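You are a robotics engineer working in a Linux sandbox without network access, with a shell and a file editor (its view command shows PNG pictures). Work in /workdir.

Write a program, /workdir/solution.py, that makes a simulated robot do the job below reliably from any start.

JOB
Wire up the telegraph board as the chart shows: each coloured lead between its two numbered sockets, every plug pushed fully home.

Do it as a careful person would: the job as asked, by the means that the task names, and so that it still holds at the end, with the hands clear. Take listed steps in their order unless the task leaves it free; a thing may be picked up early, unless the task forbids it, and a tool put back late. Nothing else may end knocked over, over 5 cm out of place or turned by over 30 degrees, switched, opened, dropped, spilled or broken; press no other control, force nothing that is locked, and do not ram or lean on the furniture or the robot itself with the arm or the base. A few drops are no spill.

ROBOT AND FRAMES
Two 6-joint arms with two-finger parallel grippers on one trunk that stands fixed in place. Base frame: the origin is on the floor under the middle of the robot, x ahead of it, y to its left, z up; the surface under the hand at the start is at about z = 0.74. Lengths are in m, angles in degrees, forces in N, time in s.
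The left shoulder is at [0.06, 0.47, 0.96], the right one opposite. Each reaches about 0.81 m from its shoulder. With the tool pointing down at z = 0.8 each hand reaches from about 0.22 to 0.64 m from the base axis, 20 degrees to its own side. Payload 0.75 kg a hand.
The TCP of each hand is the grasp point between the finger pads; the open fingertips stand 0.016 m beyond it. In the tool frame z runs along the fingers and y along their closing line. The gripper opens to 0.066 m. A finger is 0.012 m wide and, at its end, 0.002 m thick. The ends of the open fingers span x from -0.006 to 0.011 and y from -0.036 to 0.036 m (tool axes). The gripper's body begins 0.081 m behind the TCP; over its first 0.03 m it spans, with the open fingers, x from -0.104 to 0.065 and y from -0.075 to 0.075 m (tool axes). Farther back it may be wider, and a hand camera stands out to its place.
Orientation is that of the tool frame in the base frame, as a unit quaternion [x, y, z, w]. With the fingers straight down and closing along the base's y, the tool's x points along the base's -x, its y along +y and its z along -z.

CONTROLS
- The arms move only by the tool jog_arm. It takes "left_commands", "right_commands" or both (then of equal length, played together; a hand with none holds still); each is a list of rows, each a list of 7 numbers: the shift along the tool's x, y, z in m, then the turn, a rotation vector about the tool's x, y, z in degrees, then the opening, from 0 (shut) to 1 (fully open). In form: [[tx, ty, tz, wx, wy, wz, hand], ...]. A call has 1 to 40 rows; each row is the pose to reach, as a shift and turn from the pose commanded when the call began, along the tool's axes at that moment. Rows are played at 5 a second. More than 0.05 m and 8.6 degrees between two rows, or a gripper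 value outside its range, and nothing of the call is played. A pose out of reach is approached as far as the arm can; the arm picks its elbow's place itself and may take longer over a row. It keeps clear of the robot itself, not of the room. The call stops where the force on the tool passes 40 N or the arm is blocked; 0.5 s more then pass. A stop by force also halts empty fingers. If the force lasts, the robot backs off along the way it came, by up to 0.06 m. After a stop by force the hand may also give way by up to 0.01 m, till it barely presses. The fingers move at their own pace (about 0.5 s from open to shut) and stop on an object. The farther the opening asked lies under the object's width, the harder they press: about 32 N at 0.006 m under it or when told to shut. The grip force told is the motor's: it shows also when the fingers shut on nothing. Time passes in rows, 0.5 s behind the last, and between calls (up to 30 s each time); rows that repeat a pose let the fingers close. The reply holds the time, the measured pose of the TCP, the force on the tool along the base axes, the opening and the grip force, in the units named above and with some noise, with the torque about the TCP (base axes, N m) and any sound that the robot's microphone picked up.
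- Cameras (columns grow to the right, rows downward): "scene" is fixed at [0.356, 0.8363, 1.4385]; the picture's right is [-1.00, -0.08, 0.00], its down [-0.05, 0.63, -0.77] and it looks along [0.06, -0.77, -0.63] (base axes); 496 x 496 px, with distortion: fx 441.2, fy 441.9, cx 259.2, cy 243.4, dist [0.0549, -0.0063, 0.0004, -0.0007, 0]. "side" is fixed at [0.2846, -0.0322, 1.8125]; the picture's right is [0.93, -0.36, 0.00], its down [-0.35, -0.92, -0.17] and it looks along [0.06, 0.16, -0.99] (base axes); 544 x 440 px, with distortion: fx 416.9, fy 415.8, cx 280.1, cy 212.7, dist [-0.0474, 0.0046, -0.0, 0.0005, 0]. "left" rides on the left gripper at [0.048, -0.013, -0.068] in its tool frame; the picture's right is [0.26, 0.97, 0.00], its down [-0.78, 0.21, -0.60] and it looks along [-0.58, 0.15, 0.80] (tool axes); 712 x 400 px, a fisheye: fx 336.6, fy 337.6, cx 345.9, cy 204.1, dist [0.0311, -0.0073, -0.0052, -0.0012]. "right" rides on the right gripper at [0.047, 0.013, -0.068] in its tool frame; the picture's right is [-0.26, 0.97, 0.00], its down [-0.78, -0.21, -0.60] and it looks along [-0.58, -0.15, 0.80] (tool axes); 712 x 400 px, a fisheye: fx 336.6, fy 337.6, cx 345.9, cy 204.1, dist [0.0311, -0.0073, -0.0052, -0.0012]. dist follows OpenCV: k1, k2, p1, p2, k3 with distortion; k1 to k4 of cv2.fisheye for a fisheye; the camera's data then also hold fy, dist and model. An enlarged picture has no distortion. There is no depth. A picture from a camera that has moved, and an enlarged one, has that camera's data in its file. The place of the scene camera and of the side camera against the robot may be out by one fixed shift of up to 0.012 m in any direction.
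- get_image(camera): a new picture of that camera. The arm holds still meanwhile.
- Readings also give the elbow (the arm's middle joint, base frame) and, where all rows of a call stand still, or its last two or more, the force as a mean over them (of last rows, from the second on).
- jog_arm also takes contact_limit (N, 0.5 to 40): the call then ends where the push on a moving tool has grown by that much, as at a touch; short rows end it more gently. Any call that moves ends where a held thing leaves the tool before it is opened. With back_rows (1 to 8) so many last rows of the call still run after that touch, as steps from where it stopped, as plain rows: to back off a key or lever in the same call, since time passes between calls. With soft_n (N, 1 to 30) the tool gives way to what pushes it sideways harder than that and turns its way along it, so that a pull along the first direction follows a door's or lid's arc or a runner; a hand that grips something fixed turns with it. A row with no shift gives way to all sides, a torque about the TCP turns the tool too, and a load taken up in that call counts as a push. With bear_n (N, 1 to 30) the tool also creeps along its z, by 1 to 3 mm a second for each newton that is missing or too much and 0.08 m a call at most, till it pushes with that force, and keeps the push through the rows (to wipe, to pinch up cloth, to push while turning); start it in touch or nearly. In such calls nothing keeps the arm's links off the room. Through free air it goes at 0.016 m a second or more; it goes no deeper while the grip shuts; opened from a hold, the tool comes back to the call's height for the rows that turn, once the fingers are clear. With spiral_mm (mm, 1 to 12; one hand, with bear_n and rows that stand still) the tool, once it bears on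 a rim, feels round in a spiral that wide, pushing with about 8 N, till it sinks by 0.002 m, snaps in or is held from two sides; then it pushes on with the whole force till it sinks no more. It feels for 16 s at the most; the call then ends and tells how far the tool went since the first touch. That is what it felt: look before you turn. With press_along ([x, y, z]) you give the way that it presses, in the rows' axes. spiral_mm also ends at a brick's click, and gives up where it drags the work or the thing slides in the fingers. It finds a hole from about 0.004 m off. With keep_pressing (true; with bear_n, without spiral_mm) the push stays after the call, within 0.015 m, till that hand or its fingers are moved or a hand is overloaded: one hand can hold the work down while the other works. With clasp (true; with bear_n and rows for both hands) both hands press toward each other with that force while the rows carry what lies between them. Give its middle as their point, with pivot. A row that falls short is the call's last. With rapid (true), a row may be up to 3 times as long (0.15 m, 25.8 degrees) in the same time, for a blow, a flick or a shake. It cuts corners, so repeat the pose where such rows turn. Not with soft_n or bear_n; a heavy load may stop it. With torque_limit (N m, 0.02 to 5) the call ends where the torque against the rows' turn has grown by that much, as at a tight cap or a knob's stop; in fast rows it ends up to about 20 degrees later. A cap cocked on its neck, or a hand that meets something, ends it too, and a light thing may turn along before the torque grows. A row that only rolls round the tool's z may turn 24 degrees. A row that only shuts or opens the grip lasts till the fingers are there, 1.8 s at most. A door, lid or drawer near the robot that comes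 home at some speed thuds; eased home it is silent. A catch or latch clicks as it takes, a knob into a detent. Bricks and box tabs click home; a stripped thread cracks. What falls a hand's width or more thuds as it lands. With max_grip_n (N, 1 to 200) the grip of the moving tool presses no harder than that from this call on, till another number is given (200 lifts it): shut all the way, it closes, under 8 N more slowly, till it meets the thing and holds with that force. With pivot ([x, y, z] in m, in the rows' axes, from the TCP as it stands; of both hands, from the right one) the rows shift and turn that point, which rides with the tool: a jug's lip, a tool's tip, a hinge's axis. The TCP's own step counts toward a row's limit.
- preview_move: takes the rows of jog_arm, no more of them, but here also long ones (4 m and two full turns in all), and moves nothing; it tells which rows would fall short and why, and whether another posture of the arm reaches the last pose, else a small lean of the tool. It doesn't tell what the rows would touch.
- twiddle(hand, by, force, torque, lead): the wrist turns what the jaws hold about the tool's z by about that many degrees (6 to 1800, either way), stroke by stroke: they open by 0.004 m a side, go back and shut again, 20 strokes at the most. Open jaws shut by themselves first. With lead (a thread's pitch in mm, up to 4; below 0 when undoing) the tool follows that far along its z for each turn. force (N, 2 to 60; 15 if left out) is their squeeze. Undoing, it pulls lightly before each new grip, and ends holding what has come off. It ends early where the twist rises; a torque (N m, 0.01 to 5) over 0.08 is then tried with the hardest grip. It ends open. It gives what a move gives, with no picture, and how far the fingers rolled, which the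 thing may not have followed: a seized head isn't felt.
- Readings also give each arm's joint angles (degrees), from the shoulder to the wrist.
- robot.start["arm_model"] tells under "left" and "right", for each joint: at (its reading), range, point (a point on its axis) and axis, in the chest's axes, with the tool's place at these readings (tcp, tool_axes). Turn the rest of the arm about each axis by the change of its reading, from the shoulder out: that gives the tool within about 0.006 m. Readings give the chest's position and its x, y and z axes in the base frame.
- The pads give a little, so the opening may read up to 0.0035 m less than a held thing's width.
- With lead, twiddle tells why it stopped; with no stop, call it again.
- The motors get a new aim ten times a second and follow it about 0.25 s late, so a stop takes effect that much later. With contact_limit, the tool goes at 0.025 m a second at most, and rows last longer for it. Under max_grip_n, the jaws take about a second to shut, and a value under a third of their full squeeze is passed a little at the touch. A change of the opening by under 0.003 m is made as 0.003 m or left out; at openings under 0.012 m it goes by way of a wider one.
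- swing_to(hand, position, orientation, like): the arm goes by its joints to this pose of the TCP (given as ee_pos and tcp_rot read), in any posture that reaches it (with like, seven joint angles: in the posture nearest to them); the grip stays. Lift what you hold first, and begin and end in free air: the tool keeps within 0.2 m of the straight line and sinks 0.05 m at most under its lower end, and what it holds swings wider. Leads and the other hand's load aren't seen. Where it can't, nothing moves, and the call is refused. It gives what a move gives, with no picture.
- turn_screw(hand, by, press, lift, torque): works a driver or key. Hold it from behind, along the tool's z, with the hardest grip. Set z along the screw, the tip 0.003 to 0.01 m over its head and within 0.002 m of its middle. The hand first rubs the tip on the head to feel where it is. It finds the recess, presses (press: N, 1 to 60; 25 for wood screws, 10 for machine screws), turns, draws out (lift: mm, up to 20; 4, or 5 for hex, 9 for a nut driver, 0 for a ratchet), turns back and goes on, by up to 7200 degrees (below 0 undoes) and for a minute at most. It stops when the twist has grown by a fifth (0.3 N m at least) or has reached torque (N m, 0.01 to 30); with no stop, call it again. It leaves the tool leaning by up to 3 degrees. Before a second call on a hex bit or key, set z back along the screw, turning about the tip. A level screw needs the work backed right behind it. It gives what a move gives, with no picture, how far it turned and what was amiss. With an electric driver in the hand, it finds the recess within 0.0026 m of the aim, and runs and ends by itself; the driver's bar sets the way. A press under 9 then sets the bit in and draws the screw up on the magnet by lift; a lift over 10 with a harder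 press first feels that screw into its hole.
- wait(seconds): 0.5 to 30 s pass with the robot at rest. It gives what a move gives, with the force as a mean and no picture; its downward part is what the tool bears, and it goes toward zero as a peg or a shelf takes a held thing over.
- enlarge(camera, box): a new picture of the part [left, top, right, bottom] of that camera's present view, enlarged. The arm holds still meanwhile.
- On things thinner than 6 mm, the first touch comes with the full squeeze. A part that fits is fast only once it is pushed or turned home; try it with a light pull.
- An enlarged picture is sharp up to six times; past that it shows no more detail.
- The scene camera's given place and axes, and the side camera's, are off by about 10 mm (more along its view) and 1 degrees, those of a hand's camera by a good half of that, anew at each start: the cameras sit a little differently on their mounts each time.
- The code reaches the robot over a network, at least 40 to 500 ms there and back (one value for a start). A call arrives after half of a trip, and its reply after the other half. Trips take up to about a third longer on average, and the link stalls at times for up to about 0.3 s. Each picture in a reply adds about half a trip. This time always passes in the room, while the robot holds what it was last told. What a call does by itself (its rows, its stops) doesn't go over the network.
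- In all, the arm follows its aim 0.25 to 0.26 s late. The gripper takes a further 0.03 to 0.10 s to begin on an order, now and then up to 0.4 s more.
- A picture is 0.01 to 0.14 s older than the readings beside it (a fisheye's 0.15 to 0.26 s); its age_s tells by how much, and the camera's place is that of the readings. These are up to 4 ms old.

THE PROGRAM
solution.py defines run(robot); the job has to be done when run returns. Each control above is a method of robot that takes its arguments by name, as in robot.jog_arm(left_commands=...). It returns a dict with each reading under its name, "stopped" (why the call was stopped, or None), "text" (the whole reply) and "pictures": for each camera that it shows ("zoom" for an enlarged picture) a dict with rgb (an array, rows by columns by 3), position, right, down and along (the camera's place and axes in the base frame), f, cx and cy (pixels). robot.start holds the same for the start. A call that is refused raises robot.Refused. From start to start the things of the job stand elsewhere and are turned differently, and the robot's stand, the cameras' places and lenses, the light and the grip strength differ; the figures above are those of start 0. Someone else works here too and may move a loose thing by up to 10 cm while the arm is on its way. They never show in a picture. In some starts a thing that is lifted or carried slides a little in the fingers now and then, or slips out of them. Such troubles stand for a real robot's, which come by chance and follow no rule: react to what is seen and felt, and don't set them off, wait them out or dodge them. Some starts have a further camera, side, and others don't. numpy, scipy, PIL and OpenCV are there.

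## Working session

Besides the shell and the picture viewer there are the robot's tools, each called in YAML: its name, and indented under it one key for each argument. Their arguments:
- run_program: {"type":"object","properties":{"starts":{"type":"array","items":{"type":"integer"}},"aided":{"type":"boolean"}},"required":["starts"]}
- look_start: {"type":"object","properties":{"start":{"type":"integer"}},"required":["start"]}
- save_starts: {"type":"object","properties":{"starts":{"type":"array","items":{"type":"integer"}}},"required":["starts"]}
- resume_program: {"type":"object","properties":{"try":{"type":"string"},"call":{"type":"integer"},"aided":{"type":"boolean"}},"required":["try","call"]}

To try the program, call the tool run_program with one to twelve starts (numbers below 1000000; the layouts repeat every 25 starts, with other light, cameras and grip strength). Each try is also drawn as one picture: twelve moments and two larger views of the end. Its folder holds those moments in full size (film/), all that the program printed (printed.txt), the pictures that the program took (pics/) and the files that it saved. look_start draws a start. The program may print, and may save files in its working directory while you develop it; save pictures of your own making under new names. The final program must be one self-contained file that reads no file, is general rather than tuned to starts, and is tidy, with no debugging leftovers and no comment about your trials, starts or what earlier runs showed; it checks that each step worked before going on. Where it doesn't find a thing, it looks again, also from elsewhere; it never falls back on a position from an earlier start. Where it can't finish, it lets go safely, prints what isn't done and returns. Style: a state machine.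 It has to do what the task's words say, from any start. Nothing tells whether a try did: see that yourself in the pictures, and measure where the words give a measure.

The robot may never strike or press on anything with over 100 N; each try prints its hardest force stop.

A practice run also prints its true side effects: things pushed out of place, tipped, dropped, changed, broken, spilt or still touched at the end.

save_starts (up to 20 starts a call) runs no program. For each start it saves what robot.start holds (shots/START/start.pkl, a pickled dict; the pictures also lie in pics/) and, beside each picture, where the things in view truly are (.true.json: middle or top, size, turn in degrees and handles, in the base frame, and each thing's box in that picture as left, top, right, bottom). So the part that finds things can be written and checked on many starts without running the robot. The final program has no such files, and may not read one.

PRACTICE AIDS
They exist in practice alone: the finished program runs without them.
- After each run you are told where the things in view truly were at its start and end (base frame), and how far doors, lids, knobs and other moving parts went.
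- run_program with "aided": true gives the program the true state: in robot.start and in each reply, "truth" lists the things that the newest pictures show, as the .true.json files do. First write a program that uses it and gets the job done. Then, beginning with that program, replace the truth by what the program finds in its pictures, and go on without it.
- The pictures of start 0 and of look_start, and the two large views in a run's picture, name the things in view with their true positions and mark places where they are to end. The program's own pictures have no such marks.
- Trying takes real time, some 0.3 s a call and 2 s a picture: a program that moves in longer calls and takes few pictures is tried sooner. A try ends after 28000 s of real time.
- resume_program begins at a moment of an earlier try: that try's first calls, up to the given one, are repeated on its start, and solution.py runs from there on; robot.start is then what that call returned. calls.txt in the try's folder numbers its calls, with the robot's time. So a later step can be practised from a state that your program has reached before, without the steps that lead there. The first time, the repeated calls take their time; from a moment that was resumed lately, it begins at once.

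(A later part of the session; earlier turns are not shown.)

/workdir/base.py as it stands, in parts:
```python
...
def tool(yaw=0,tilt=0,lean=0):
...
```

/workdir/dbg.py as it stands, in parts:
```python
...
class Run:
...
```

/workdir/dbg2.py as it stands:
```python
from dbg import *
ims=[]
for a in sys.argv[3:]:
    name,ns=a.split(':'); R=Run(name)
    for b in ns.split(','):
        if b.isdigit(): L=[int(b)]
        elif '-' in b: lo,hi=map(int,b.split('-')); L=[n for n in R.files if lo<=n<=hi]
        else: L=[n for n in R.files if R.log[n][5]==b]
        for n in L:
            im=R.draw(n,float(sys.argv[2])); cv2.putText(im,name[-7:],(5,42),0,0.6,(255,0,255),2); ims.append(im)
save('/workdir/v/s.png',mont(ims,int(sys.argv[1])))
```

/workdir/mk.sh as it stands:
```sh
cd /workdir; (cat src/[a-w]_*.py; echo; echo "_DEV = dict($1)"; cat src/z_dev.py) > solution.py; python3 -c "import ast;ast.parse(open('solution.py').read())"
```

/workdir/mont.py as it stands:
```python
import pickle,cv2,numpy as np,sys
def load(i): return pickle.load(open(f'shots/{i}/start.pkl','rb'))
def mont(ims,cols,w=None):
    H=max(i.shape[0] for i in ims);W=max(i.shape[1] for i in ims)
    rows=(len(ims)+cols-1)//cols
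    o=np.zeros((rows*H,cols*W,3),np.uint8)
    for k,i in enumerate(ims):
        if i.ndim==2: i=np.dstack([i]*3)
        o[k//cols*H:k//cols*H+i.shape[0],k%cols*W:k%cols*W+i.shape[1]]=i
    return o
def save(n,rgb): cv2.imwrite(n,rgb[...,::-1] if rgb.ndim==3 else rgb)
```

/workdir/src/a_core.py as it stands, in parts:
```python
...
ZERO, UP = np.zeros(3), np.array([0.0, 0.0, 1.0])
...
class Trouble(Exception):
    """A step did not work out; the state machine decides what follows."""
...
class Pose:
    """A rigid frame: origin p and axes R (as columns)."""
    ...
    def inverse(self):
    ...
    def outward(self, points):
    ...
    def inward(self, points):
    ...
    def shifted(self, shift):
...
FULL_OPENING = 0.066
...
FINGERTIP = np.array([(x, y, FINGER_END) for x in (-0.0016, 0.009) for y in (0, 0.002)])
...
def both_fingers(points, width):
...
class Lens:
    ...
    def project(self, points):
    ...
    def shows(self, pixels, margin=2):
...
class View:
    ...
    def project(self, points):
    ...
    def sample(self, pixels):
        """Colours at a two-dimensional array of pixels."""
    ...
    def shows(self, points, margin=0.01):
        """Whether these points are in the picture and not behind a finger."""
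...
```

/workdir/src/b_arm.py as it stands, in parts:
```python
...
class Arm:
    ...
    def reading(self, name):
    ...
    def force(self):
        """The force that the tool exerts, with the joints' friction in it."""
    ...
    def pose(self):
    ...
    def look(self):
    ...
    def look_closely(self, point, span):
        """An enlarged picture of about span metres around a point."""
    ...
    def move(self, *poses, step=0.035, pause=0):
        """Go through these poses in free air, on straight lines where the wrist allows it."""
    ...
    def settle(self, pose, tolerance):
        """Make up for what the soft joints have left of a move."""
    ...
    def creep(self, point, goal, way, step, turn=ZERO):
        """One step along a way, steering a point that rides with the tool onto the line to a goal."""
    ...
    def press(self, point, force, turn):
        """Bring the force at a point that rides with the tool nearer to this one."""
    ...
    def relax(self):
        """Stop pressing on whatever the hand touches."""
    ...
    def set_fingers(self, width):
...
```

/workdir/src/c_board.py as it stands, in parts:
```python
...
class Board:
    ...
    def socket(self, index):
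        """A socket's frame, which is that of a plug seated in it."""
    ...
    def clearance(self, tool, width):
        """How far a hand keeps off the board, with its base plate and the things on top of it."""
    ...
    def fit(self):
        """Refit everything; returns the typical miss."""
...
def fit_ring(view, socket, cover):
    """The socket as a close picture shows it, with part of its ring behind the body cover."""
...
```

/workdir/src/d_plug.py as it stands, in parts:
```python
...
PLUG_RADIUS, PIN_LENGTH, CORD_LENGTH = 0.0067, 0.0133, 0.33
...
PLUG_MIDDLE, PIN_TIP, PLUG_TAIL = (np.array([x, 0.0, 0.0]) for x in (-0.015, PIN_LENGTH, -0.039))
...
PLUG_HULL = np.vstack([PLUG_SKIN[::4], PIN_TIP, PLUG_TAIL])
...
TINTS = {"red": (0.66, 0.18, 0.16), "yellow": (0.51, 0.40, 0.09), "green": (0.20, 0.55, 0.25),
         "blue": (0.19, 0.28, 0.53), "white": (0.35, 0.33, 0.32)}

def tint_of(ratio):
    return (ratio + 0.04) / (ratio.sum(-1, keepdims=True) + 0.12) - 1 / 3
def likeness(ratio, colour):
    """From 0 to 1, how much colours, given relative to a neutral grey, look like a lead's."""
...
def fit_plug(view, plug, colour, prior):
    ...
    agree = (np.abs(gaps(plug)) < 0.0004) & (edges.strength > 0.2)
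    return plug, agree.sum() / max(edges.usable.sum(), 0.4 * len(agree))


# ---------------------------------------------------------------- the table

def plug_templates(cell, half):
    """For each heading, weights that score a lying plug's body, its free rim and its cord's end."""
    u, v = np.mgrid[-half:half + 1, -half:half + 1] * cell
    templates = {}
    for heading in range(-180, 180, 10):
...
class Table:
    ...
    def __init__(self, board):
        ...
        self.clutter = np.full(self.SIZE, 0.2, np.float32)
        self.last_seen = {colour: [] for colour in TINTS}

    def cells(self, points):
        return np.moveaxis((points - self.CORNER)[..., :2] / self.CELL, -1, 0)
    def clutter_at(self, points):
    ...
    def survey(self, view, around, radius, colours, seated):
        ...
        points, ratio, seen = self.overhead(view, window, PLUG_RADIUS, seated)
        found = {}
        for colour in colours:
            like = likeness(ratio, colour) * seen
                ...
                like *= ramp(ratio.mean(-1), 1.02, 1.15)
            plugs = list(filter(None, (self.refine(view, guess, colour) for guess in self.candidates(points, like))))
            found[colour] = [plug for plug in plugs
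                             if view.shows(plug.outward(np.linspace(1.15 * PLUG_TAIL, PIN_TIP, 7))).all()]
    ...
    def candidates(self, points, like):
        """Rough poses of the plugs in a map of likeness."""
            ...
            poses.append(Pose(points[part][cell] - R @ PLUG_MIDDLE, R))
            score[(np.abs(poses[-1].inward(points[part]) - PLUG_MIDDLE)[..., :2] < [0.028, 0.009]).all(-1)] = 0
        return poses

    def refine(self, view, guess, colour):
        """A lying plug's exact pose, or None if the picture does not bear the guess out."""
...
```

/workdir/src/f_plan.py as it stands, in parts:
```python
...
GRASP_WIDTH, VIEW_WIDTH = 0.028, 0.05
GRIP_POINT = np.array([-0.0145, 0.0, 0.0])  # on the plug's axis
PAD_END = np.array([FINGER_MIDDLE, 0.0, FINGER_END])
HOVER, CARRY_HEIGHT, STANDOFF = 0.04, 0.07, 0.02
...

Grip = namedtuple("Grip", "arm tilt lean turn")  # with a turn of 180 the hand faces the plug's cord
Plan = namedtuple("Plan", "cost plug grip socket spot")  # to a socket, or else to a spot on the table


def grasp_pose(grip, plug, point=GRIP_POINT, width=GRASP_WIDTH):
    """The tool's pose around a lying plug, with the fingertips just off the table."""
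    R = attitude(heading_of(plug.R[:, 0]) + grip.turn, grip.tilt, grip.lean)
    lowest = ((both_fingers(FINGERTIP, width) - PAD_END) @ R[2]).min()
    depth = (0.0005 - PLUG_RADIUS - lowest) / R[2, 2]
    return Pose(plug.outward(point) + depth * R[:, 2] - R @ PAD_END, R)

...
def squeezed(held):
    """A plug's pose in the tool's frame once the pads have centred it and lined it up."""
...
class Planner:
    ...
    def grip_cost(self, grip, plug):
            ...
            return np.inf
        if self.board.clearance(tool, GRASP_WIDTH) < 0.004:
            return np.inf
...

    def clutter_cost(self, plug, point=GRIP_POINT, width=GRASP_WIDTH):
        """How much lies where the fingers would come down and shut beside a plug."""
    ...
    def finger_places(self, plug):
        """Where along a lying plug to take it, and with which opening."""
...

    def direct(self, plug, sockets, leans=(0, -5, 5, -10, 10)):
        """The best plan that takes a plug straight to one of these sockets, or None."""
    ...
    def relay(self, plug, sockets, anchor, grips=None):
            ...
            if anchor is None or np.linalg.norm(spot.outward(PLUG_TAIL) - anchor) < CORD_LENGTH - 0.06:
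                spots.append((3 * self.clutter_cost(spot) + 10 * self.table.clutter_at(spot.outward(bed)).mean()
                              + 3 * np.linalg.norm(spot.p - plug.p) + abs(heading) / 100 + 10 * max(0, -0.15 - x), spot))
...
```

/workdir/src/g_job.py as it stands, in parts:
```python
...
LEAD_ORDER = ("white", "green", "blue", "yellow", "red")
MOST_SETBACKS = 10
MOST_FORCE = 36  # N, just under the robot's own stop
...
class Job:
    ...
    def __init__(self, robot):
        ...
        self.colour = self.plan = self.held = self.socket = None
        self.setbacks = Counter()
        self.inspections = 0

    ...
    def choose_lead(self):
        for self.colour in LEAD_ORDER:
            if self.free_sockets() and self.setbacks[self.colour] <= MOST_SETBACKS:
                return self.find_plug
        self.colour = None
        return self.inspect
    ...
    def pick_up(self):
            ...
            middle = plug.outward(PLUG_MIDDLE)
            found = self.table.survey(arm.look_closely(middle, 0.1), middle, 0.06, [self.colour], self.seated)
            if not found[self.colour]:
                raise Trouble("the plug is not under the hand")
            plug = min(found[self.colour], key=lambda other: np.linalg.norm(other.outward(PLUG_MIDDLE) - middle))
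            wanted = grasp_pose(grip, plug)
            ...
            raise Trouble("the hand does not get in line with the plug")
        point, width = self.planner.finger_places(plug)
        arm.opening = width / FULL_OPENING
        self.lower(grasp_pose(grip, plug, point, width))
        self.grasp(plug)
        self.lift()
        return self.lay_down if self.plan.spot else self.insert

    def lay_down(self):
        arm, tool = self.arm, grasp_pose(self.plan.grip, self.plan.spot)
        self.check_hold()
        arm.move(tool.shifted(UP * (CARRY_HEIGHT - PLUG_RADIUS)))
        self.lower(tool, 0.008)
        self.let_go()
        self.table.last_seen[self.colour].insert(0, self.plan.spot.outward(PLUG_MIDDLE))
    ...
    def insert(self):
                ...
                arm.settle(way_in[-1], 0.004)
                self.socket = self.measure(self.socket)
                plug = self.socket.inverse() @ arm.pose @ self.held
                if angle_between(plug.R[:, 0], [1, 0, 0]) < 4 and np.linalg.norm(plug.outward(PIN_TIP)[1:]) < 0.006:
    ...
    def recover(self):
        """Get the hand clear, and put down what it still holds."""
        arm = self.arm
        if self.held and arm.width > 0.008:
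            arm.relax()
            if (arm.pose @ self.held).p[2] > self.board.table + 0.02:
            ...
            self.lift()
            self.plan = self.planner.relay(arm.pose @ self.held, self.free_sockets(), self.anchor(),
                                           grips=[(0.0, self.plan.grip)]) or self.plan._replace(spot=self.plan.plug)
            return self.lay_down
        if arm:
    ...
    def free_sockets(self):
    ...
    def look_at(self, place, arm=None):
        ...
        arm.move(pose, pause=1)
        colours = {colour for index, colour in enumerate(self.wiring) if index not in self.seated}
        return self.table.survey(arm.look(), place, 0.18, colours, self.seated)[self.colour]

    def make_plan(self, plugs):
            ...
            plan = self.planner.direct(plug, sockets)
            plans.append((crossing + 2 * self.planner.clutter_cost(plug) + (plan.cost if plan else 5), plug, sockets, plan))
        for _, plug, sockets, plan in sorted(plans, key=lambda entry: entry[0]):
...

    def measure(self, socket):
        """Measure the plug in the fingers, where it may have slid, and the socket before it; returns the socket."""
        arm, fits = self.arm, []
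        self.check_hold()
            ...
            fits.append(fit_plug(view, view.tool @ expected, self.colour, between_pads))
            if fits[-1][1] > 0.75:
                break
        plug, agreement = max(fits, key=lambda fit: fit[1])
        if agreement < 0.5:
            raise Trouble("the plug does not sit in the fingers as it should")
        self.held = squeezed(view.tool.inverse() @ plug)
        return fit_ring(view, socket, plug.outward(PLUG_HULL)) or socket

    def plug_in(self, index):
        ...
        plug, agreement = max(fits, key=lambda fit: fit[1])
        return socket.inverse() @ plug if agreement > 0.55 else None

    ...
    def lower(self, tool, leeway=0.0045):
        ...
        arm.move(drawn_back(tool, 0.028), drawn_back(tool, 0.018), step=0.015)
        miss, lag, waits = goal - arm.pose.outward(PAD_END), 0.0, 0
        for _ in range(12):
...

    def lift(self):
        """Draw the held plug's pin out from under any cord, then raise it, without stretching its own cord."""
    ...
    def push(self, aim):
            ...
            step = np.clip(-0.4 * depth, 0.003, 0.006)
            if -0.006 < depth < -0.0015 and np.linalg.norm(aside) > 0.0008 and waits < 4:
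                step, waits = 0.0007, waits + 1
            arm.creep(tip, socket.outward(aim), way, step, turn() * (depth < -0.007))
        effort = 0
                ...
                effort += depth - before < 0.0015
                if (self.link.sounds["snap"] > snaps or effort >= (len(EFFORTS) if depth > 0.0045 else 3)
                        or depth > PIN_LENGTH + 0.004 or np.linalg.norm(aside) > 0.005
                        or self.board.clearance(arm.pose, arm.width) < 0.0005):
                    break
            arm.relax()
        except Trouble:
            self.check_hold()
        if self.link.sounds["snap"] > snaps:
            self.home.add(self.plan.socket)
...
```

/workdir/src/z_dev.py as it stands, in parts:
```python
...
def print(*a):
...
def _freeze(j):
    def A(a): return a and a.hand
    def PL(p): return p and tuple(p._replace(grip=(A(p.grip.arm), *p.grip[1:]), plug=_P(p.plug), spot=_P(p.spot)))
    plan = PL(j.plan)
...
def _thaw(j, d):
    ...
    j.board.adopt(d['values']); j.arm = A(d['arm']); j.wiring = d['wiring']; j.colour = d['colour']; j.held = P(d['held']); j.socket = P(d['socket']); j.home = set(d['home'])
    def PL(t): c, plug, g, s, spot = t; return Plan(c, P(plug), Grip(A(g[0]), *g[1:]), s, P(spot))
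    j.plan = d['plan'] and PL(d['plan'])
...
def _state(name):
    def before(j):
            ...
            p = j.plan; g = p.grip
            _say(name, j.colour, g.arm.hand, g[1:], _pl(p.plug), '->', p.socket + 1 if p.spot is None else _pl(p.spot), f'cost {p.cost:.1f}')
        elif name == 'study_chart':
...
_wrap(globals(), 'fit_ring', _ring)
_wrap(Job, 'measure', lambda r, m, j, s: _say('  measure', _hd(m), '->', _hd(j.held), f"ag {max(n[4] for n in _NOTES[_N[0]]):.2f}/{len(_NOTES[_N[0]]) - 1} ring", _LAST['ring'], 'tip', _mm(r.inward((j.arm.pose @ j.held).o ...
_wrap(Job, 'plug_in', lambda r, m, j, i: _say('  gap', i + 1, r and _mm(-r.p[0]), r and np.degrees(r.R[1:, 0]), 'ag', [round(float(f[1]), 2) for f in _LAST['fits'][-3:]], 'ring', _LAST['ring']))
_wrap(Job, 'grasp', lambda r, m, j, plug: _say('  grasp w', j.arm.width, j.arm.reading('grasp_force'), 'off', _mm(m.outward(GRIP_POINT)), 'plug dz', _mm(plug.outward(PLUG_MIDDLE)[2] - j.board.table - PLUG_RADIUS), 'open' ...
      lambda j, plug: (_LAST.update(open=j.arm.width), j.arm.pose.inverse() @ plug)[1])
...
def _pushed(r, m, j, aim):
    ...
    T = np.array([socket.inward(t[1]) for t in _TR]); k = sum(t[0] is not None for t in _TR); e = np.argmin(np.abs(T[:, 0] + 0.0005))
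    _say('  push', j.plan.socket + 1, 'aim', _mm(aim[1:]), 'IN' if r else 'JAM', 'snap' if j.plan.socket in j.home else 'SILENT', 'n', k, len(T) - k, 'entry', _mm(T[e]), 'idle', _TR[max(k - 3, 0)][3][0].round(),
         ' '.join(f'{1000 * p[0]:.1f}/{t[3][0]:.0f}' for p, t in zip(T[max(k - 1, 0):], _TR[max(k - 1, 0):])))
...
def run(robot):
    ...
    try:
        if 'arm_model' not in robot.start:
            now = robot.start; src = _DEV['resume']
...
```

View /workdir/v/s.png

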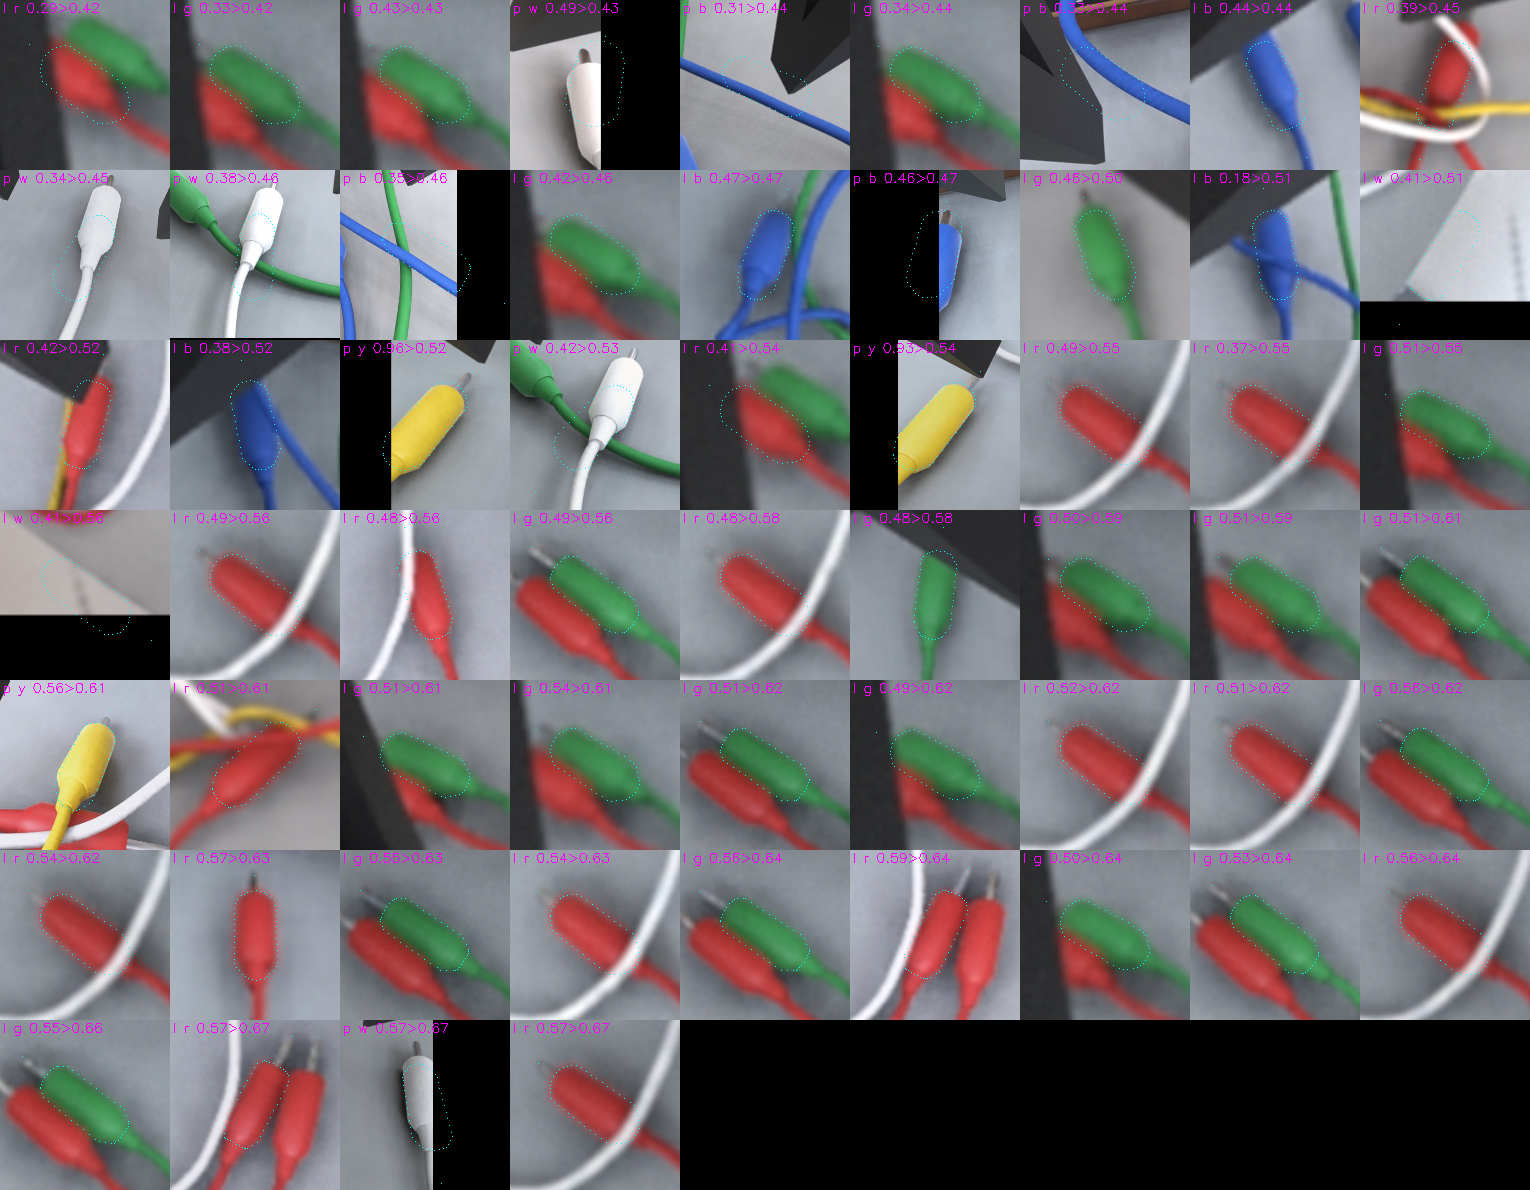

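```bash
cd /workdir && python3 - <<'EOF'
p='src/d_plug.py'; s=open(p).read()
def rep(a,b):
    global s
    assert s.count(a)==1,(s.count(a),a); s=s.replace(a,b)
rep('''    return plug, agree.sum() / max(edges.usable.sum(), 0.4 * len(agree))
''','''    return plug, agree.sum() / max(edges.usable.sum(), 0.4 * len(agree))


def under_cord(view, plug, colour):
    """Whether another lead's cord runs over a plug."""
    top = plug.outward(np.stack(np.meshgrid(np.linspace(-0.022, 0, 23), np.linspace(-0.004, 0.004, 9), 0.004), -1)[:, :, 0])
    ratio, seen = view.sample(view.project(top)) / view.arm.grey, view.shows(top)
    return any((likeness(ratio, other) * seen).mean() > 0.08 for other in TINTS if other != colour)
''')
rep('''        self.last_seen = {colour: [] for colour in TINTS}
''','''        self.last_seen = {colour: [] for colour in TINTS}
        self.plugs = []  # all loose plugs of the newest survey
''')
rep('''        found = {}
        for colour in colours:''','''        found, self.plugs = {}, []
        for colour in colours:''')
rep('''            plugs = list(filter(None, (self.refine(view, guess, colour) for guess in self.candidates(points, like))))
''','''            plugs = self.refine(view, self.candidates(points, like), colour)
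            self.plugs += plugs
''')
a=s.index('    def refine(self')
s=s[:a]+'''    def refine(self, view, guesses, colour):
        """The exact poses of those lying plugs that the picture bears out."""
        def lying(plug):
            return [(plug.outward(PLUG_MIDDLE)[2] - self.board.table - PLUG_RADIUS) / 0.001, plug.R[2, 0] / 0.015]

        plugs = []
        for plug, agreement in sorted((fit_plug(view, guess, colour, lying) for guess in guesses), key=lambda fit: -fit[1]):
            if (agreement > (0.65 if colour == "white" else 0.44)
                    and not any(near_body(other, plug.outward(PLUG_MIDDLE), 0.038, 0.009) for other in plugs)):
                plugs.append(plug)
        return plugs
'''
rep('''            score[(np.abs(poses[-1].inward(points[part]) - PLUG_MIDDLE)[..., :2] < [0.028, 0.009]).all(-1)] = 0
''','''            score[near_body(poses[-1], points[part], 0.028, 0.009)] = 0
''')
rep('''def tint_of(ratio):''','''def near_body(plug, points, along, aside):
    """Whether points lie within these distances of a lying plug's middle."""
    return (np.abs(plug.inward(points) - PLUG_MIDDLE)[..., :2] < [along, aside]).all(-1)


def tint_of(ratio):''')
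open(p,'w').write(s)

p='src/f_plan.py'; s=open(p).read()
rep('''Grip = namedtuple("Grip", "arm tilt lean turn")  # with a turn of 180 the hand faces the plug's cord
''','''# A pinch is a place along a plug, with the opening that the fingers come down with. A plug that is
# hemmed in is taken by its sleeve or its pin, and only to be laid down in a free spot.
Pinch = namedtuple("Pinch", "part x opening widths cost")
PINCHES = [Pinch("body", GRIP_POINT[0] - back, opening, (0.0095, 0.013), 40 * back + 30 * (GRASP_WIDTH - opening))
           for back in (0, 0.003, 0.006, 0.009) for opening in (GRASP_WIDTH, 0.023, 0.019)]
PINCHES += [Pinch("sleeve", -0.04, 0.018, (0.001, 0.013), 1.2), Pinch("pin", 0.012, 0.014, (0.0005, 0.013), 1.4)]
# With a turn of 180 the hand faces the plug's cord.
Grip = namedtuple("Grip", "arm tilt lean turn pinch", defaults=[PINCHES[0]])
''')
rep('''def grasp_pose(grip, plug, point=GRIP_POINT, width=GRASP_WIDTH):''','''def grasp_pose(grip, plug):''')
rep('''both_fingers(FINGERTIP, width) - PAD_END''','''both_fingers(FINGERTIP, grip.pinch.opening) - PAD_END''')
rep('''Pose(plug.outward(point) + depth''','''Pose(plug.outward([grip.pinch.x, 0, 0]) + depth''')
a=s.index('    def clutter_cost'); b=s.index('    def direct')
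s=s[:a]+'''    def clutter_cost(self, plug, pinch=PINCHES[0]):
        """How much lies where the fingers would come down and shut beside a plug; other plugs count most."""
        along, aside = pinch.x + np.linspace(-0.007, 0.007, 8), np.arange(0.0095, pinch.opening / 2 + 0.004, 0.001)
        cost = 0.0
        for side in (-1, 1):
            zone = plug.outward(np.stack(np.meshgrid(along, side * aside, 0), -1))
            cost += np.sort(self.table.clutter_at(zone), axis=None)[-5:].mean()
            cost += 2 * any(near_body(other, zone, 0.016, PLUG_RADIUS).any() for other in self.table.plugs
                            if np.linalg.norm(other.outward(PLUG_MIDDLE) - plug.outward(PLUG_MIDDLE)) > 0.007)
        return cost

    def best_pinch(self, grip, plug, failures):
        """The grip with the pinch that has most room, and has failed least."""
        return min((grip._replace(pinch=pinch) for pinch in PINCHES), key=lambda grip: (
            self.grip_cost(grip, plug) + self.clutter_cost(plug, grip.pinch) + grip.pinch.cost + failures[grip.pinch.part]))

'''+s[b:]
rep('''        if self.board.clearance(tool, GRASP_WIDTH) < 0.004:''','''        if self.board.clearance(tool, grip.pinch.opening) < 0.004:''')
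rep('''spots.append((3 * self.clutter_cost(spot)''','''spots.append((2 * self.clutter_cost(spot)''')
open(p,'w').write(s)

p='src/g_job.py'; s=open(p).read()
rep('MOST_SETBACKS = 10','MOST_SETBACKS = 14')
rep('''        self.setbacks = Counter()
''','''        self.setbacks = Counter()  # for each lead
        self.failures = Counter()  # of the pinches on the plug at hand
''')
rep('''        for self.colour in LEAD_ORDER:
            if self.free_sockets() and self.setbacks[self.colour] <= MOST_SETBACKS:
                return self.find_plug
''','''        """Take the leads in their order, but leave one that gives much trouble for later."""
        for self.colour in sorted(LEAD_ORDER, key=lambda colour: self.setbacks[colour] // 5):
            if self.free_sockets() and self.setbacks[self.colour] <= MOST_SETBACKS:
                return self.find_plug
''')
rep('''            found = self.table.survey(arm.look_closely(middle, 0.1), middle, 0.06, [self.colour], self.seated)
            if not found[self.colour]:
                raise Trouble("the plug is not under the hand")
            plug = min(found[self.colour], key''','''            plugs = self.survey(arm.look_closely(middle, 0.1), middle, 0.06)
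            if not plugs:
                raise Trouble("the plug is not under the hand")
            plug = min(plugs, key''')
rep('''        point, width = self.planner.finger_places(plug)
        arm.opening = width / FULL_OPENING
        self.lower(grasp_pose(grip, plug, point, width))
        self.grasp(plug)
        self.lift()
        return self.lay_down if self.plan.spot else self.insert
''','''        grip = self.planner.best_pinch(grip, plug, self.failures)
        self.plan = self.plan._replace(grip=grip, plug=plug)
        if grip.pinch.part != "body":
            self.plan = self.plan_lay_down(plug)
        self.failures[grip.pinch.part] += 1
        arm.opening = grip.pinch.opening / FULL_OPENING
        self.lower(grasp_pose(grip, plug))
        self.grasp(plug)
        self.lift()
        if grip.pinch.part == "body" and under_cord(*self.measure_hold(), self.colour) and self.setbacks[self.colour] % 5 < 3:
            raise Trouble("another cord is caught on the plug")
        self.failures.clear()
        return self.lay_down if self.plan.spot else self.insert
''')
rep('''        self.check_hold()
        arm.move(tool.shifted(UP * (CARRY_HEIGHT - PLUG_RADIUS)))
        self.lower(tool, 0.008)
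''','''        arm.move(tool.shifted(UP * (CARRY_HEIGHT - PLUG_RADIUS)))
        self.lower(tool, 0.025)
''')
rep('''                self.socket = self.measure(self.socket)
''','''                view, plug = self.measure_hold()
                self.socket = fit_ring(view, self.socket, plug.outward(PLUG_HULL)) or self.socket
''')
rep('''        if self.held and arm.width > 0.008:
''','''        if self.holding():
''')
rep('''            self.plan = self.planner.relay(arm.pose @ self.held, self.free_sockets(), self.anchor(),
                                           grips=[(0.0, self.plan.grip)]) or self.plan._replace(spot=self.plan.plug)
''','''            self.plan = self.plan_lay_down(arm.pose @ self.held)
''')
rep('''        colours = {colour for index, colour in enumerate(self.wiring) if index not in self.seated}
        return self.table.survey(arm.look(), place, 0.18, colours, self.seated)[self.colour]
''','''        return self.survey(arm.look(), place, 0.18)

    def survey(self, view, place, radius):
        colours = {colour for index, colour in enumerate(self.wiring) if index not in self.seated}
        return self.table.survey(view, place, radius, colours, self.seated)[self.colour]
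''')
rep('crossing + 2 * self.planner.clutter_cost(plug)','crossing + self.planner.clutter_cost(plug)')
rep('''    def measure(self, socket):
        """Measure the plug in the fingers, where it may have slid, and the socket before it; returns the socket."""
''','''    def plan_lay_down(self, plug):
        """Keep the grip, and find a free spot for the plug; failing that, it goes back to where it lay."""
        return (self.planner.relay(plug, self.free_sockets(), self.anchor(), [(0.0, self.plan.grip)])
                or self.plan._replace(spot=self.plan.plug))

    def measure_hold(self):
        """Measure the plug in the fingers, where it may have slid; returns the view and the plug in it."""
''')
rep('fits[-1][1] > 0.75','fits[-1][1] > 0.86')
rep('agreement < 0.5:','agreement < 0.66:')
rep('''        return fit_ring(view, socket, plug.outward(PLUG_HULL)) or socket
''','''        return view, plug
''')
rep('agreement > 0.55 else None','agreement > 0.62 else None')
a=s.index('        miss, lag, waits = goal'); b=s.index('    def lift(self)')
s=s[:a]+'''        miss, idle, waits = goal - arm.pose.outward(PAD_END), arm.force[2], 0
        for _ in range(11):
            left = way @ miss
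            if left < 0.0007 or idle - arm.force[2] > (3 if left < 0.003 else 7):
                break
            step = min(left, 0.006)
            if 0.012 < left < 0.02 and np.linalg.norm(miss - left * way) > 0.0017 and waits < 3:
                step, waits = 0.0007, waits + 1
            arm.creep(PAD_END, goal, way, step)
            miss = goal - arm.pose.outward(PAD_END)
            if left < 0.002 and way @ miss > 0.7 * left:
                break
        if idle - arm.force[2] > 2.5:
            arm.relax()
        if way @ miss > leeway:
            raise Trouble("something is in the fingers' way")

    def grasp(self, plug):
        """Shut the fingers on a plug. If they catch a cord beside it too, shut them again higher up."""
        arm, (thinnest, thickest) = self.arm, self.plan.grip.pinch.widths
        arm.set_fingers(0)
        if arm.width > 0.0126:
            arm.set_fingers(0.021)
            arm.settle(arm.pose.shifted(0.0035 * UP), 0.001)
            arm.set_fingers(0)
        if not thinnest < arm.width < thickest:
            raise Trouble(f"the fingers shut to {1000 * arm.width:.1f} mm, which is not a plug")
        self.held = squeezed(arm.pose.inverse() @ plug)

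    def holding(self):
        return self.held is not None and self.arm.width > 0.85 * self.plan.grip.pinch.widths[0]

    def check_hold(self):
        if not self.holding():
            raise Trouble("the plug has left the fingers")

'''+s[b:]
rep('''                if (self.link.sounds["snap"] > snaps or effort >= (len(EFFORTS) if depth > 0.0045 else 3)
                        or depth > PIN_LENGTH + 0.004 or np.linalg.norm(aside) > 0.005
                        or self.board.clearance(arm.pose, arm.width) < 0.0005):
                    break
            arm.relax()
''','''                if (self.link.sounds["snap"] > snaps or effort >= (len(EFFORTS) if depth > 0.0045 else 3)
                        or depth > PIN_LENGTH + 0.004 or np.linalg.norm(aside) > 0.005
                        or self.board.clearance(arm.pose, arm.width) < 0.0005):
                    break
            if self.link.sounds["snap"] > snaps and self.board.clearance(arm.pose, arm.width) > 0.003:
                arm.press(self.held.p, idle + min(max(force, 15), MOST_FORCE - way @ idle) * way, turn())
            arm.relax()
''')
rep('''            if -0.006 < depth < -0.0015 and np.linalg.norm(aside) > 0.0008 and waits < 4:
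                step, waits = 0.0007, waits + 1
''','''            if -0.006 < depth < -0.0015 and np.linalg.norm(aside) > (0.0008 if waits < 4 else 0.002):
                if waits == 7:
                    raise Trouble("something pulls the plug aside")
                step, waits = 0.0007 * (waits < 3), waits + 1
''')
open(p,'w').write(s)

p='src/z_dev.py'; s=open(p).read()
rep('''grip=(A(p.grip.arm), *p.grip[1:])''','''grip=(A(p.grip.arm), *p.grip[1:4], tuple(p.grip.pinch))''')
rep('''Grip(A(g[0]), *g[1:]), s''','''Grip(A(g[0]), *g[1:4], Pinch(*g[4]) if len(g) > 4 else PINCHES[0]), s''')
rep('''g.arm.hand, g[1:], _pl''','''g.arm.hand[0], g[1:4], _pl''')
a=s.index("_wrap(Job, 'measure'"); b=s.index("_wrap(Job, 'plug_in'")
s=s[:a]+'''_wrap(Job, 'measure_hold', lambda r, m, j: _say('  hold', _hd(m), '->', _hd(j.held), f"ag {max(n[4] for n in _NOTES[_N[0]]):.2f}/{len(_NOTES[_N[0]])}"), lambda j: j.held)
'''+s[b:]
rep("""_say('  grasp w', j.arm.width, j.arm.reading('grasp_force'), 'off'""","""_say('  grasp', j.plan.grip.pinch[:2], 'w', j.arm.width, 'off'""")
rep("""'entry', _mm(T[e]),""","""'ring', _LAST['ring'], 'entry', _mm(T[e]),""")
rep("""[round(float(f[1]), 2) for f in _LAST['fits'][-3:]]""","""round(max(float(f[1]) for f in _LAST['fits'][-3:]), 2)""")
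open(p,'w').write(s)
EOF
sh mk.sh "resume=('020_start0', 177), most=330, stop=lambda j,n: n=='find_plug' and j.colour=='blue', lower=1"; python3 -c "
import pickle;d=pickle.load(open('runs/020_start0/log.pkl','rb'));print([(k,v[0]) for k,v in d['snap'].items() if 170<k<200])"; sed -n 170,182p runs/020_start0/calls.txt | cut -c1-150
```

```text
[(176, 'confirm'), (177, 'find_plug'), (184, 'pick_up'), (191, 'recover'), (192, 'find_plug'), (196, 'pick_up')]
170 255.2 s jog_arm
171 256.0 s jog_arm
172 256.8 s jog_arm
173 257.6 s jog_arm
174 258.6 s jog_arm
175 260.2 s jog_arm
176 261.6 s jog_arm
177 261.8 s enlarge
178 264.6 s jog_arm
179 264.7 s get_image
180 269.2 s jog_arm
181 272.2 s jog_arm
182 272.3 s get_image
```

resume_program:
  try: "020_start0"
  call: 177

```text
start 0: the program crashed; ended at 262 s after 0 calls; force stops 0; side effects: none; picture: runs/021_start0/film.png
truly, at the start (base frame, m): red lead middle [0.334, 0.211, 0.743]; red plug middle [0.415, 0.289, 0.746], turned -61.0 degrees; red plug middle [0.443, 0.241, 0.747], turned -62.0 degrees; blue lead middle [0.285, -0.162, 0.742]; blue plug middle [0.397, -0.15, 0.746], turned -98.0 degrees; blue plug middle [0.39, -0.205, 0.746], turned -98.0 degrees; green lead middle [0.367, 0.169, 0.744]; green plug middle [0.479, 0.151, 0.746], turned -114.0 degrees; green plug middle [0.456, 0.1, 0.746], turned -113.0 degrees; yellow lead middle [0.24, 0.386, 0.734]; yellow plug middle [0.352, 0.402, 0.747], turned -97.0 degrees; yellow plug middle [0.345, 0.347, 0.747], turned -96.0 degrees; white lead middle [0.352, -0.05, 0.743]; white plug middle [0.463, -0.032, 0.746], turned -95.0 degrees; white plug middle [0.458, -0.088, 0.746], turned -95.0 degrees
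truly, at the end (base frame, m): red lead middle [0.385, 0.118, 0.743]; red plug middle [0.41, 0.282, 0.746], turned -12.0 degrees; red plug middle [0.46, 0.137, 0.747], turned -27.0 degrees; blue lead middle [0.285, -0.162, 0.742]; blue plug middle [0.397, -0.15, 0.746], turned -98.0 degrees; blue plug middle [0.39, -0.205, 0.746], turned -98.0 degrees; green lead middle [0.433, -0.057, 0.751]; green plug middle [0.471, 0.128, 0.746], turned -22.0 degrees; green plug middle [0.532, -0.196, 0.776], turned -91.0 degrees; yellow lead middle [0.241, 0.386, 0.734]; yellow plug middle [0.352, 0.402, 0.747], turned -97.0 degrees; yellow plug middle [0.345, 0.347, 0.747], turned -96.0 degrees; white lead middle [0.424, 0.324, 0.756]; white plug middle [0.532, 0.396, 0.776], turned -90.0 degrees; white plug middle [0.531, 0.261, 0.776], turned -90.0 degrees; coloured pencil middle [0.885, -0.341, 0.744], turned -30.0 degrees
Traceback (most recent call last):
  File "solution.py", line 1606, in run
    else: j = Job(robot)
              ~~~^^^^^^^
  File "solution.py", line 1051, in __init__
    self.arms = [Arm(self.link, hand) for hand in HANDS]
                 ~~~^^^^^^^^^^^^^^^^^
  File "solution.py", line 254, in __init__
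    picture = start["pictures"][hand]
              ~~~~~~~~~~~~~~~~~^^^^^^
KeyError: 'left'

Traceback (most recent call last):
  File "solution.py", line 1612, in run
    _say("cpu", _time.process_time() - t, 'home', sorted(k + 1 for k in _J[0].home), 't', _J[0].link.readings['t'])
                                                                        ^^^^^^^^^^
AttributeError: 'NoneType' object has no attribute 'home'
```

```bash
cd /workdir && sed -i "s/if 'arm_model' not in robot.start:/if 'resume' in _DEV:/" src/z_dev.py && sh mk.sh "resume=('020_start0', 177), most=330, stop=lambda j,n: n=='find_plug' and j.colour=='blue', lower=1"
```

```text
(no output)
```

resume_program:
  try: "020_start0"
  call: 177

```text
start 0: the program ran to its end; ended at 379 s after 74 calls; force stops 0; side effects: none; picture: runs/022_start0/film.png
truly, at the start (base frame, m): red lead middle [0.334, 0.211, 0.743]; red plug middle [0.415, 0.289, 0.746], turned -61.0 degrees; red plug middle [0.443, 0.241, 0.747], turned -62.0 degrees; blue lead middle [0.285, -0.162, 0.742]; blue plug middle [0.397, -0.15, 0.746], turned -98.0 degrees; blue plug middle [0.39, -0.205, 0.746], turned -98.0 degrees; green lead middle [0.367, 0.169, 0.744]; green plug middle [0.479, 0.151, 0.746], turned -114.0 degrees; green plug middle [0.456, 0.1, 0.746], turned -113.0 degrees; yellow lead middle [0.24, 0.386, 0.734]; yellow plug middle [0.352, 0.402, 0.747], turned -97.0 degrees; yellow plug middle [0.345, 0.347, 0.747], turned -96.0 degrees; white lead middle [0.352, -0.05, 0.743]; white plug middle [0.463, -0.032, 0.746], turned -95.0 degrees; white plug middle [0.458, -0.088, 0.746], turned -95.0 degrees
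truly, at the end (base frame, m): red lead middle [0.386, 0.117, 0.743]; red plug middle [0.41, 0.282, 0.746], turned -12.0 degrees; red plug middle [0.466, 0.133, 0.747], turned -28.0 degrees; blue lead middle [0.285, -0.162, 0.742]; blue plug middle [0.397, -0.15, 0.746], turned -98.0 degrees; blue plug middle [0.39, -0.205, 0.746], turned -98.0 degrees; green lead middle [0.432, -0.059, 0.75]; green plug middle [0.475, 0.123, 0.746], turned -26.0 degrees; green plug middle [0.532, -0.196, 0.776], turned -91.0 degrees; yellow lead middle [0.241, 0.386, 0.734]; yellow plug middle [0.352, 0.402, 0.747], turned -97.0 degrees; yellow plug middle [0.345, 0.347, 0.747], turned -96.0 degrees; white lead middle [0.424, 0.324, 0.756]; white plug middle [0.532, 0.396, 0.776], turned -90.0 degrees; white plug middle [0.531, 0.261, 0.776], turned -90.0 degrees; wiring chart middle [0.844, 0.089, 0.873], turned -98.0 degrees
[195] pick_up: the fingers shut to 0.5 mm, which is not a plug
[211] pick_up: the fingers shut to 1.0 mm, which is not a plug
[223] pick_up: something is in the fingers' way
[237] pick_up: the fingers shut to 1.0 mm, which is not a plug
[250] pick_up: something is in the fingers' way
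```

```bash
cd /workdir; cat runs/022*/out.txt | cut -c1-220
```

```text
[184] pick_up green l (18, 0, 0) [470. 122. 748.] h67 -> [365.  -0. 748.] h-0 cost 1.3
[194]   lower [(0.7, 15.7), (0.7, 13.7), (6.0, 10.3), (6.0, 6.4), (6.0, 1.2), (1.2, 1.1)]
[195] !! pick_up: the fingers shut to 0.5 mm, which is not a plug
[195] recover
[201] pick_up green l (18, 0, 0) [471. 119. 748.] h67 -> [365.  -0. 748.] h-0 cost 1.3
[210]   lower [(0.7, 13.9), (6.0, 11.2), (6.0, 6.8), (6.0, 1.3), (1.3, 1.2)]
[211] !! pick_up: the fingers shut to 1.0 mm, which is not a plug
[211] recover
[217] pick_up green l (18, 0, 0) [472. 118. 748.] h65 -> [365.  -0. 748.] h-0 cost 1.3
[223] !! pick_up: something is in the fingers' way
[223] recover
[228] pick_up green l (18, 0, 0) [473. 116. 748.] h64 -> [365.  -0. 748.] h-0 cost 1.4
[236]   lower [(6.0, 12.3), (6.0, 6.3), (6.0, 0.9), (0.9, 0.7)]
[237] !! pick_up: the fingers shut to 1.0 mm, which is not a plug
[237] recover
[243] pick_up green l (18, 0, 0) [474. 116. 748.] h63 -> [365.  -0. 748.] h-0 cost 1.4
[250] !! pick_up: something is in the fingers' way
[250] recover
[251] cpu 22.189322912999998 home [1, 3, 10] t 379.0
```

```bash
cd /workdir && python3 - <<'EOF'
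from dbg import *
R=Run('022_start0')
for n in (194,195,209,210,211,222,223,236,237): print(n,R.log[n][5],R.log[n][3]['left_width'],R.log[n][3]['left_grasp_force'],R.log[n][3]['left_ft_force'])
print([(k,v[0],v[1]['plan'] and v[1]['plan'][2][4][:2]) for k,v in R.d['snap'].items()])
print(list(R.files.items())[:3])
EOF
python3 dbg2.py 3 0.7 022_start0:pick_up
```

```text
194 relax 0.0178 0.1 [-8.6, 10.3, 4.1]
195 set_fingers 0.0005 31.6 [1.6, -4.3, 2.7]
209 nudge 0.0187 1.3 [0.4, -2.3, 5.8]
210 relax 0.0185 0.1 [-6.4, 7.6, 1.9]
211 set_fingers 0.001 32.3 [4.5, -6.9, 6.4]
222 nudge 0.0286 2.3 [2.4, -7.0, 14.6]
223 relax 0.0283 1.0 [-6.3, 4.2, 5.6]
236 relax 0.018 0.0 [-4.5, 3.6, 4.5]
237 set_fingers 0.001 31.8 [-6.7, 8.2, 3.2]
[(177, 'find_plug', ('body', np.float64(-0.0145))), (184, 'pick_up', ('body', np.float64(-0.0145))), (195, 'recover', ('sleeve', -0.04)), (197, 'find_plug', ('sleeve', -0.04)), (201, 'pick_up', ('body', np.float64(-0.0145))), (211, 'recover', ('sleeve', -0.04)), (213, 'find_plug', ('sleeve', -0.04)), (217, 'pick_up', ('body', np.float64(-0.0145))), (223, 'recover', ('body', np.float64(-0.0145))), (224, 'find_plug', ('body', np.float64(-0.0145))), (228, 'pick_up', ('body', np.float64(-0.0145))), (237, 'recover', ('sleeve', -0.04)), (239, 'find_plug', ('sleeve', -0.04)), (243, 'pick_up', ('body', np.float64(-0.0145))), (250, 'recover', ('body', np.float64(-0.0145))), (251, 'find_plug', ('body', np.float64(-0.0145)))]
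[(179, '/workdir/runs/022_start0/pics/210_right.png'), (182, '/workdir/runs/022_start0/pics/213_left.png'), (184, '/workdir/runs/022_start0/pics/216_left.png')]
```

View /workdir/v/s.png

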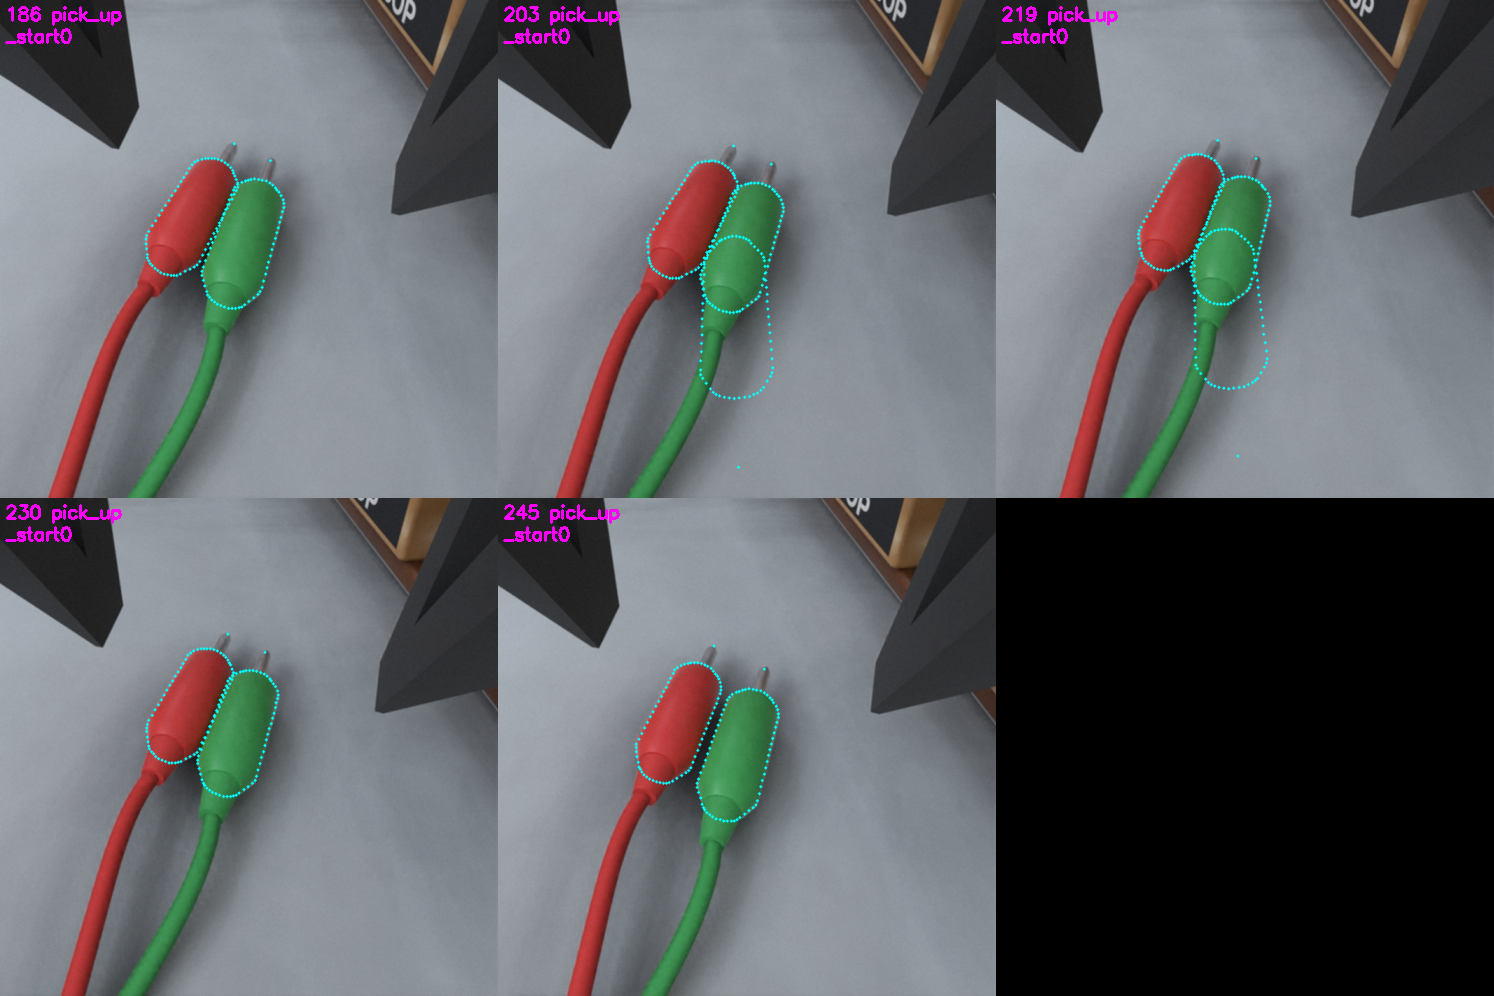

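```bash
cd /workdir && python3 - <<'EOF'
p='src/f_plan.py'; s=open(p).read()
def rep(a,b):
    global s
    assert s.count(a)==1,(s.count(a),a); s=s.replace(a,b)
rep('''# hemmed in is taken by its sleeve or its pin, and only to be laid down in a free spot.
Pinch = namedtuple("Pinch", "part x opening widths cost")''','''# hemmed in is taken by its cord's end or its pin, and only to be laid down in a free spot.
Pinch = namedtuple("Pinch", "part x opening cost")''')
rep('opening, (0.0095, 0.013), 40','opening, 40')
rep('''Pinch("sleeve", -0.04, 0.018, (0.001, 0.013), 1.2), Pinch("pin", 0.012, 0.014, (0.0005, 0.013), 1.4)''','''Pinch("cord", -0.04, 0.018, 1.2), Pinch("pin", 0.012, 0.014, 1.4)''')
open(p,'w').write(s)
p='src/g_job.py'; s=open(p).read()
rep('''        arm, (thinnest, thickest) = self.arm, self.plan.grip.pinch.widths
''','''        arm = self.arm
''')
rep('''        if not thinnest < arm.width < thickest:''','''        if arm.width > 0.013 or arm.width < 0.0095 and self.plan.grip.pinch.part == "body":''')
rep('''self.held is not None and self.arm.width > 0.85 * self.plan.grip.pinch.widths[0]''','''self.held is not None and (self.arm.width > 0.008 or self.plan.grip.pinch.part != "body")''')
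open(p,'w').write(s)
EOF
sh mk.sh "resume=('020_start0', 177), most=260, stop=lambda j,n: n=='find_plug' and j.colour=='blue', lower=1"
```

```text
(no output)
```

resume_program:
  try: "020_start0"
  call: 177

```text
start 0: the program ran to its end; ended at 381 s after 65 calls; force stops 0; side effects: none; picture: runs/023_start0/film.png
truly, at the start (base frame, m): red lead middle [0.334, 0.211, 0.743]; red plug middle [0.415, 0.289, 0.746], turned -61.0 degrees; red plug middle [0.443, 0.241, 0.747], turned -62.0 degrees; blue lead middle [0.285, -0.162, 0.742]; blue plug middle [0.397, -0.15, 0.746], turned -98.0 degrees; blue plug middle [0.39, -0.205, 0.746], turned -98.0 degrees; green lead middle [0.367, 0.169, 0.744]; green plug middle [0.479, 0.151, 0.746], turned -114.0 degrees; green plug middle [0.456, 0.1, 0.746], turned -113.0 degrees; yellow lead middle [0.24, 0.386, 0.734]; yellow plug middle [0.352, 0.402, 0.747], turned -97.0 degrees; yellow plug middle [0.345, 0.347, 0.747], turned -96.0 degrees; white lead middle [0.352, -0.05, 0.743]; white plug middle [0.463, -0.032, 0.746], turned -95.0 degrees; white plug middle [0.458, -0.088, 0.746], turned -95.0 degrees
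truly, at the end (base frame, m): red lead middle [0.331, 0.118, 0.745]; red plug middle [0.41, 0.282, 0.746], turned -11.0 degrees; red plug middle [0.388, 0.071, 0.748], turned -55.0 degrees; blue lead middle [0.285, -0.162, 0.742]; blue plug middle [0.397, -0.15, 0.746], turned -98.0 degrees; blue plug middle [0.39, -0.205, 0.746], turned -98.0 degrees; green lead middle [0.373, -0.098, 0.75]; green plug middle [0.37, 0.043, 0.748], turned -62.0 degrees; green plug middle [0.532, -0.196, 0.776], turned -91.0 degrees; yellow lead middle [0.241, 0.386, 0.734]; yellow plug middle [0.352, 0.402, 0.747], turned -97.0 degrees; yellow plug middle [0.345, 0.347, 0.747], turned -96.0 degrees; white lead middle [0.424, 0.324, 0.756]; white plug middle [0.532, 0.396, 0.776], turned -90.0 degrees; white plug middle [0.531, 0.261, 0.776], turned -90.0 degrees
[210] pick_up: the plug is not under the hand
[221] pick_up: the plug is not under the hand
[232] pick_up: the plug is not under the hand
[241] pick_up: the plug is not under the hand
```

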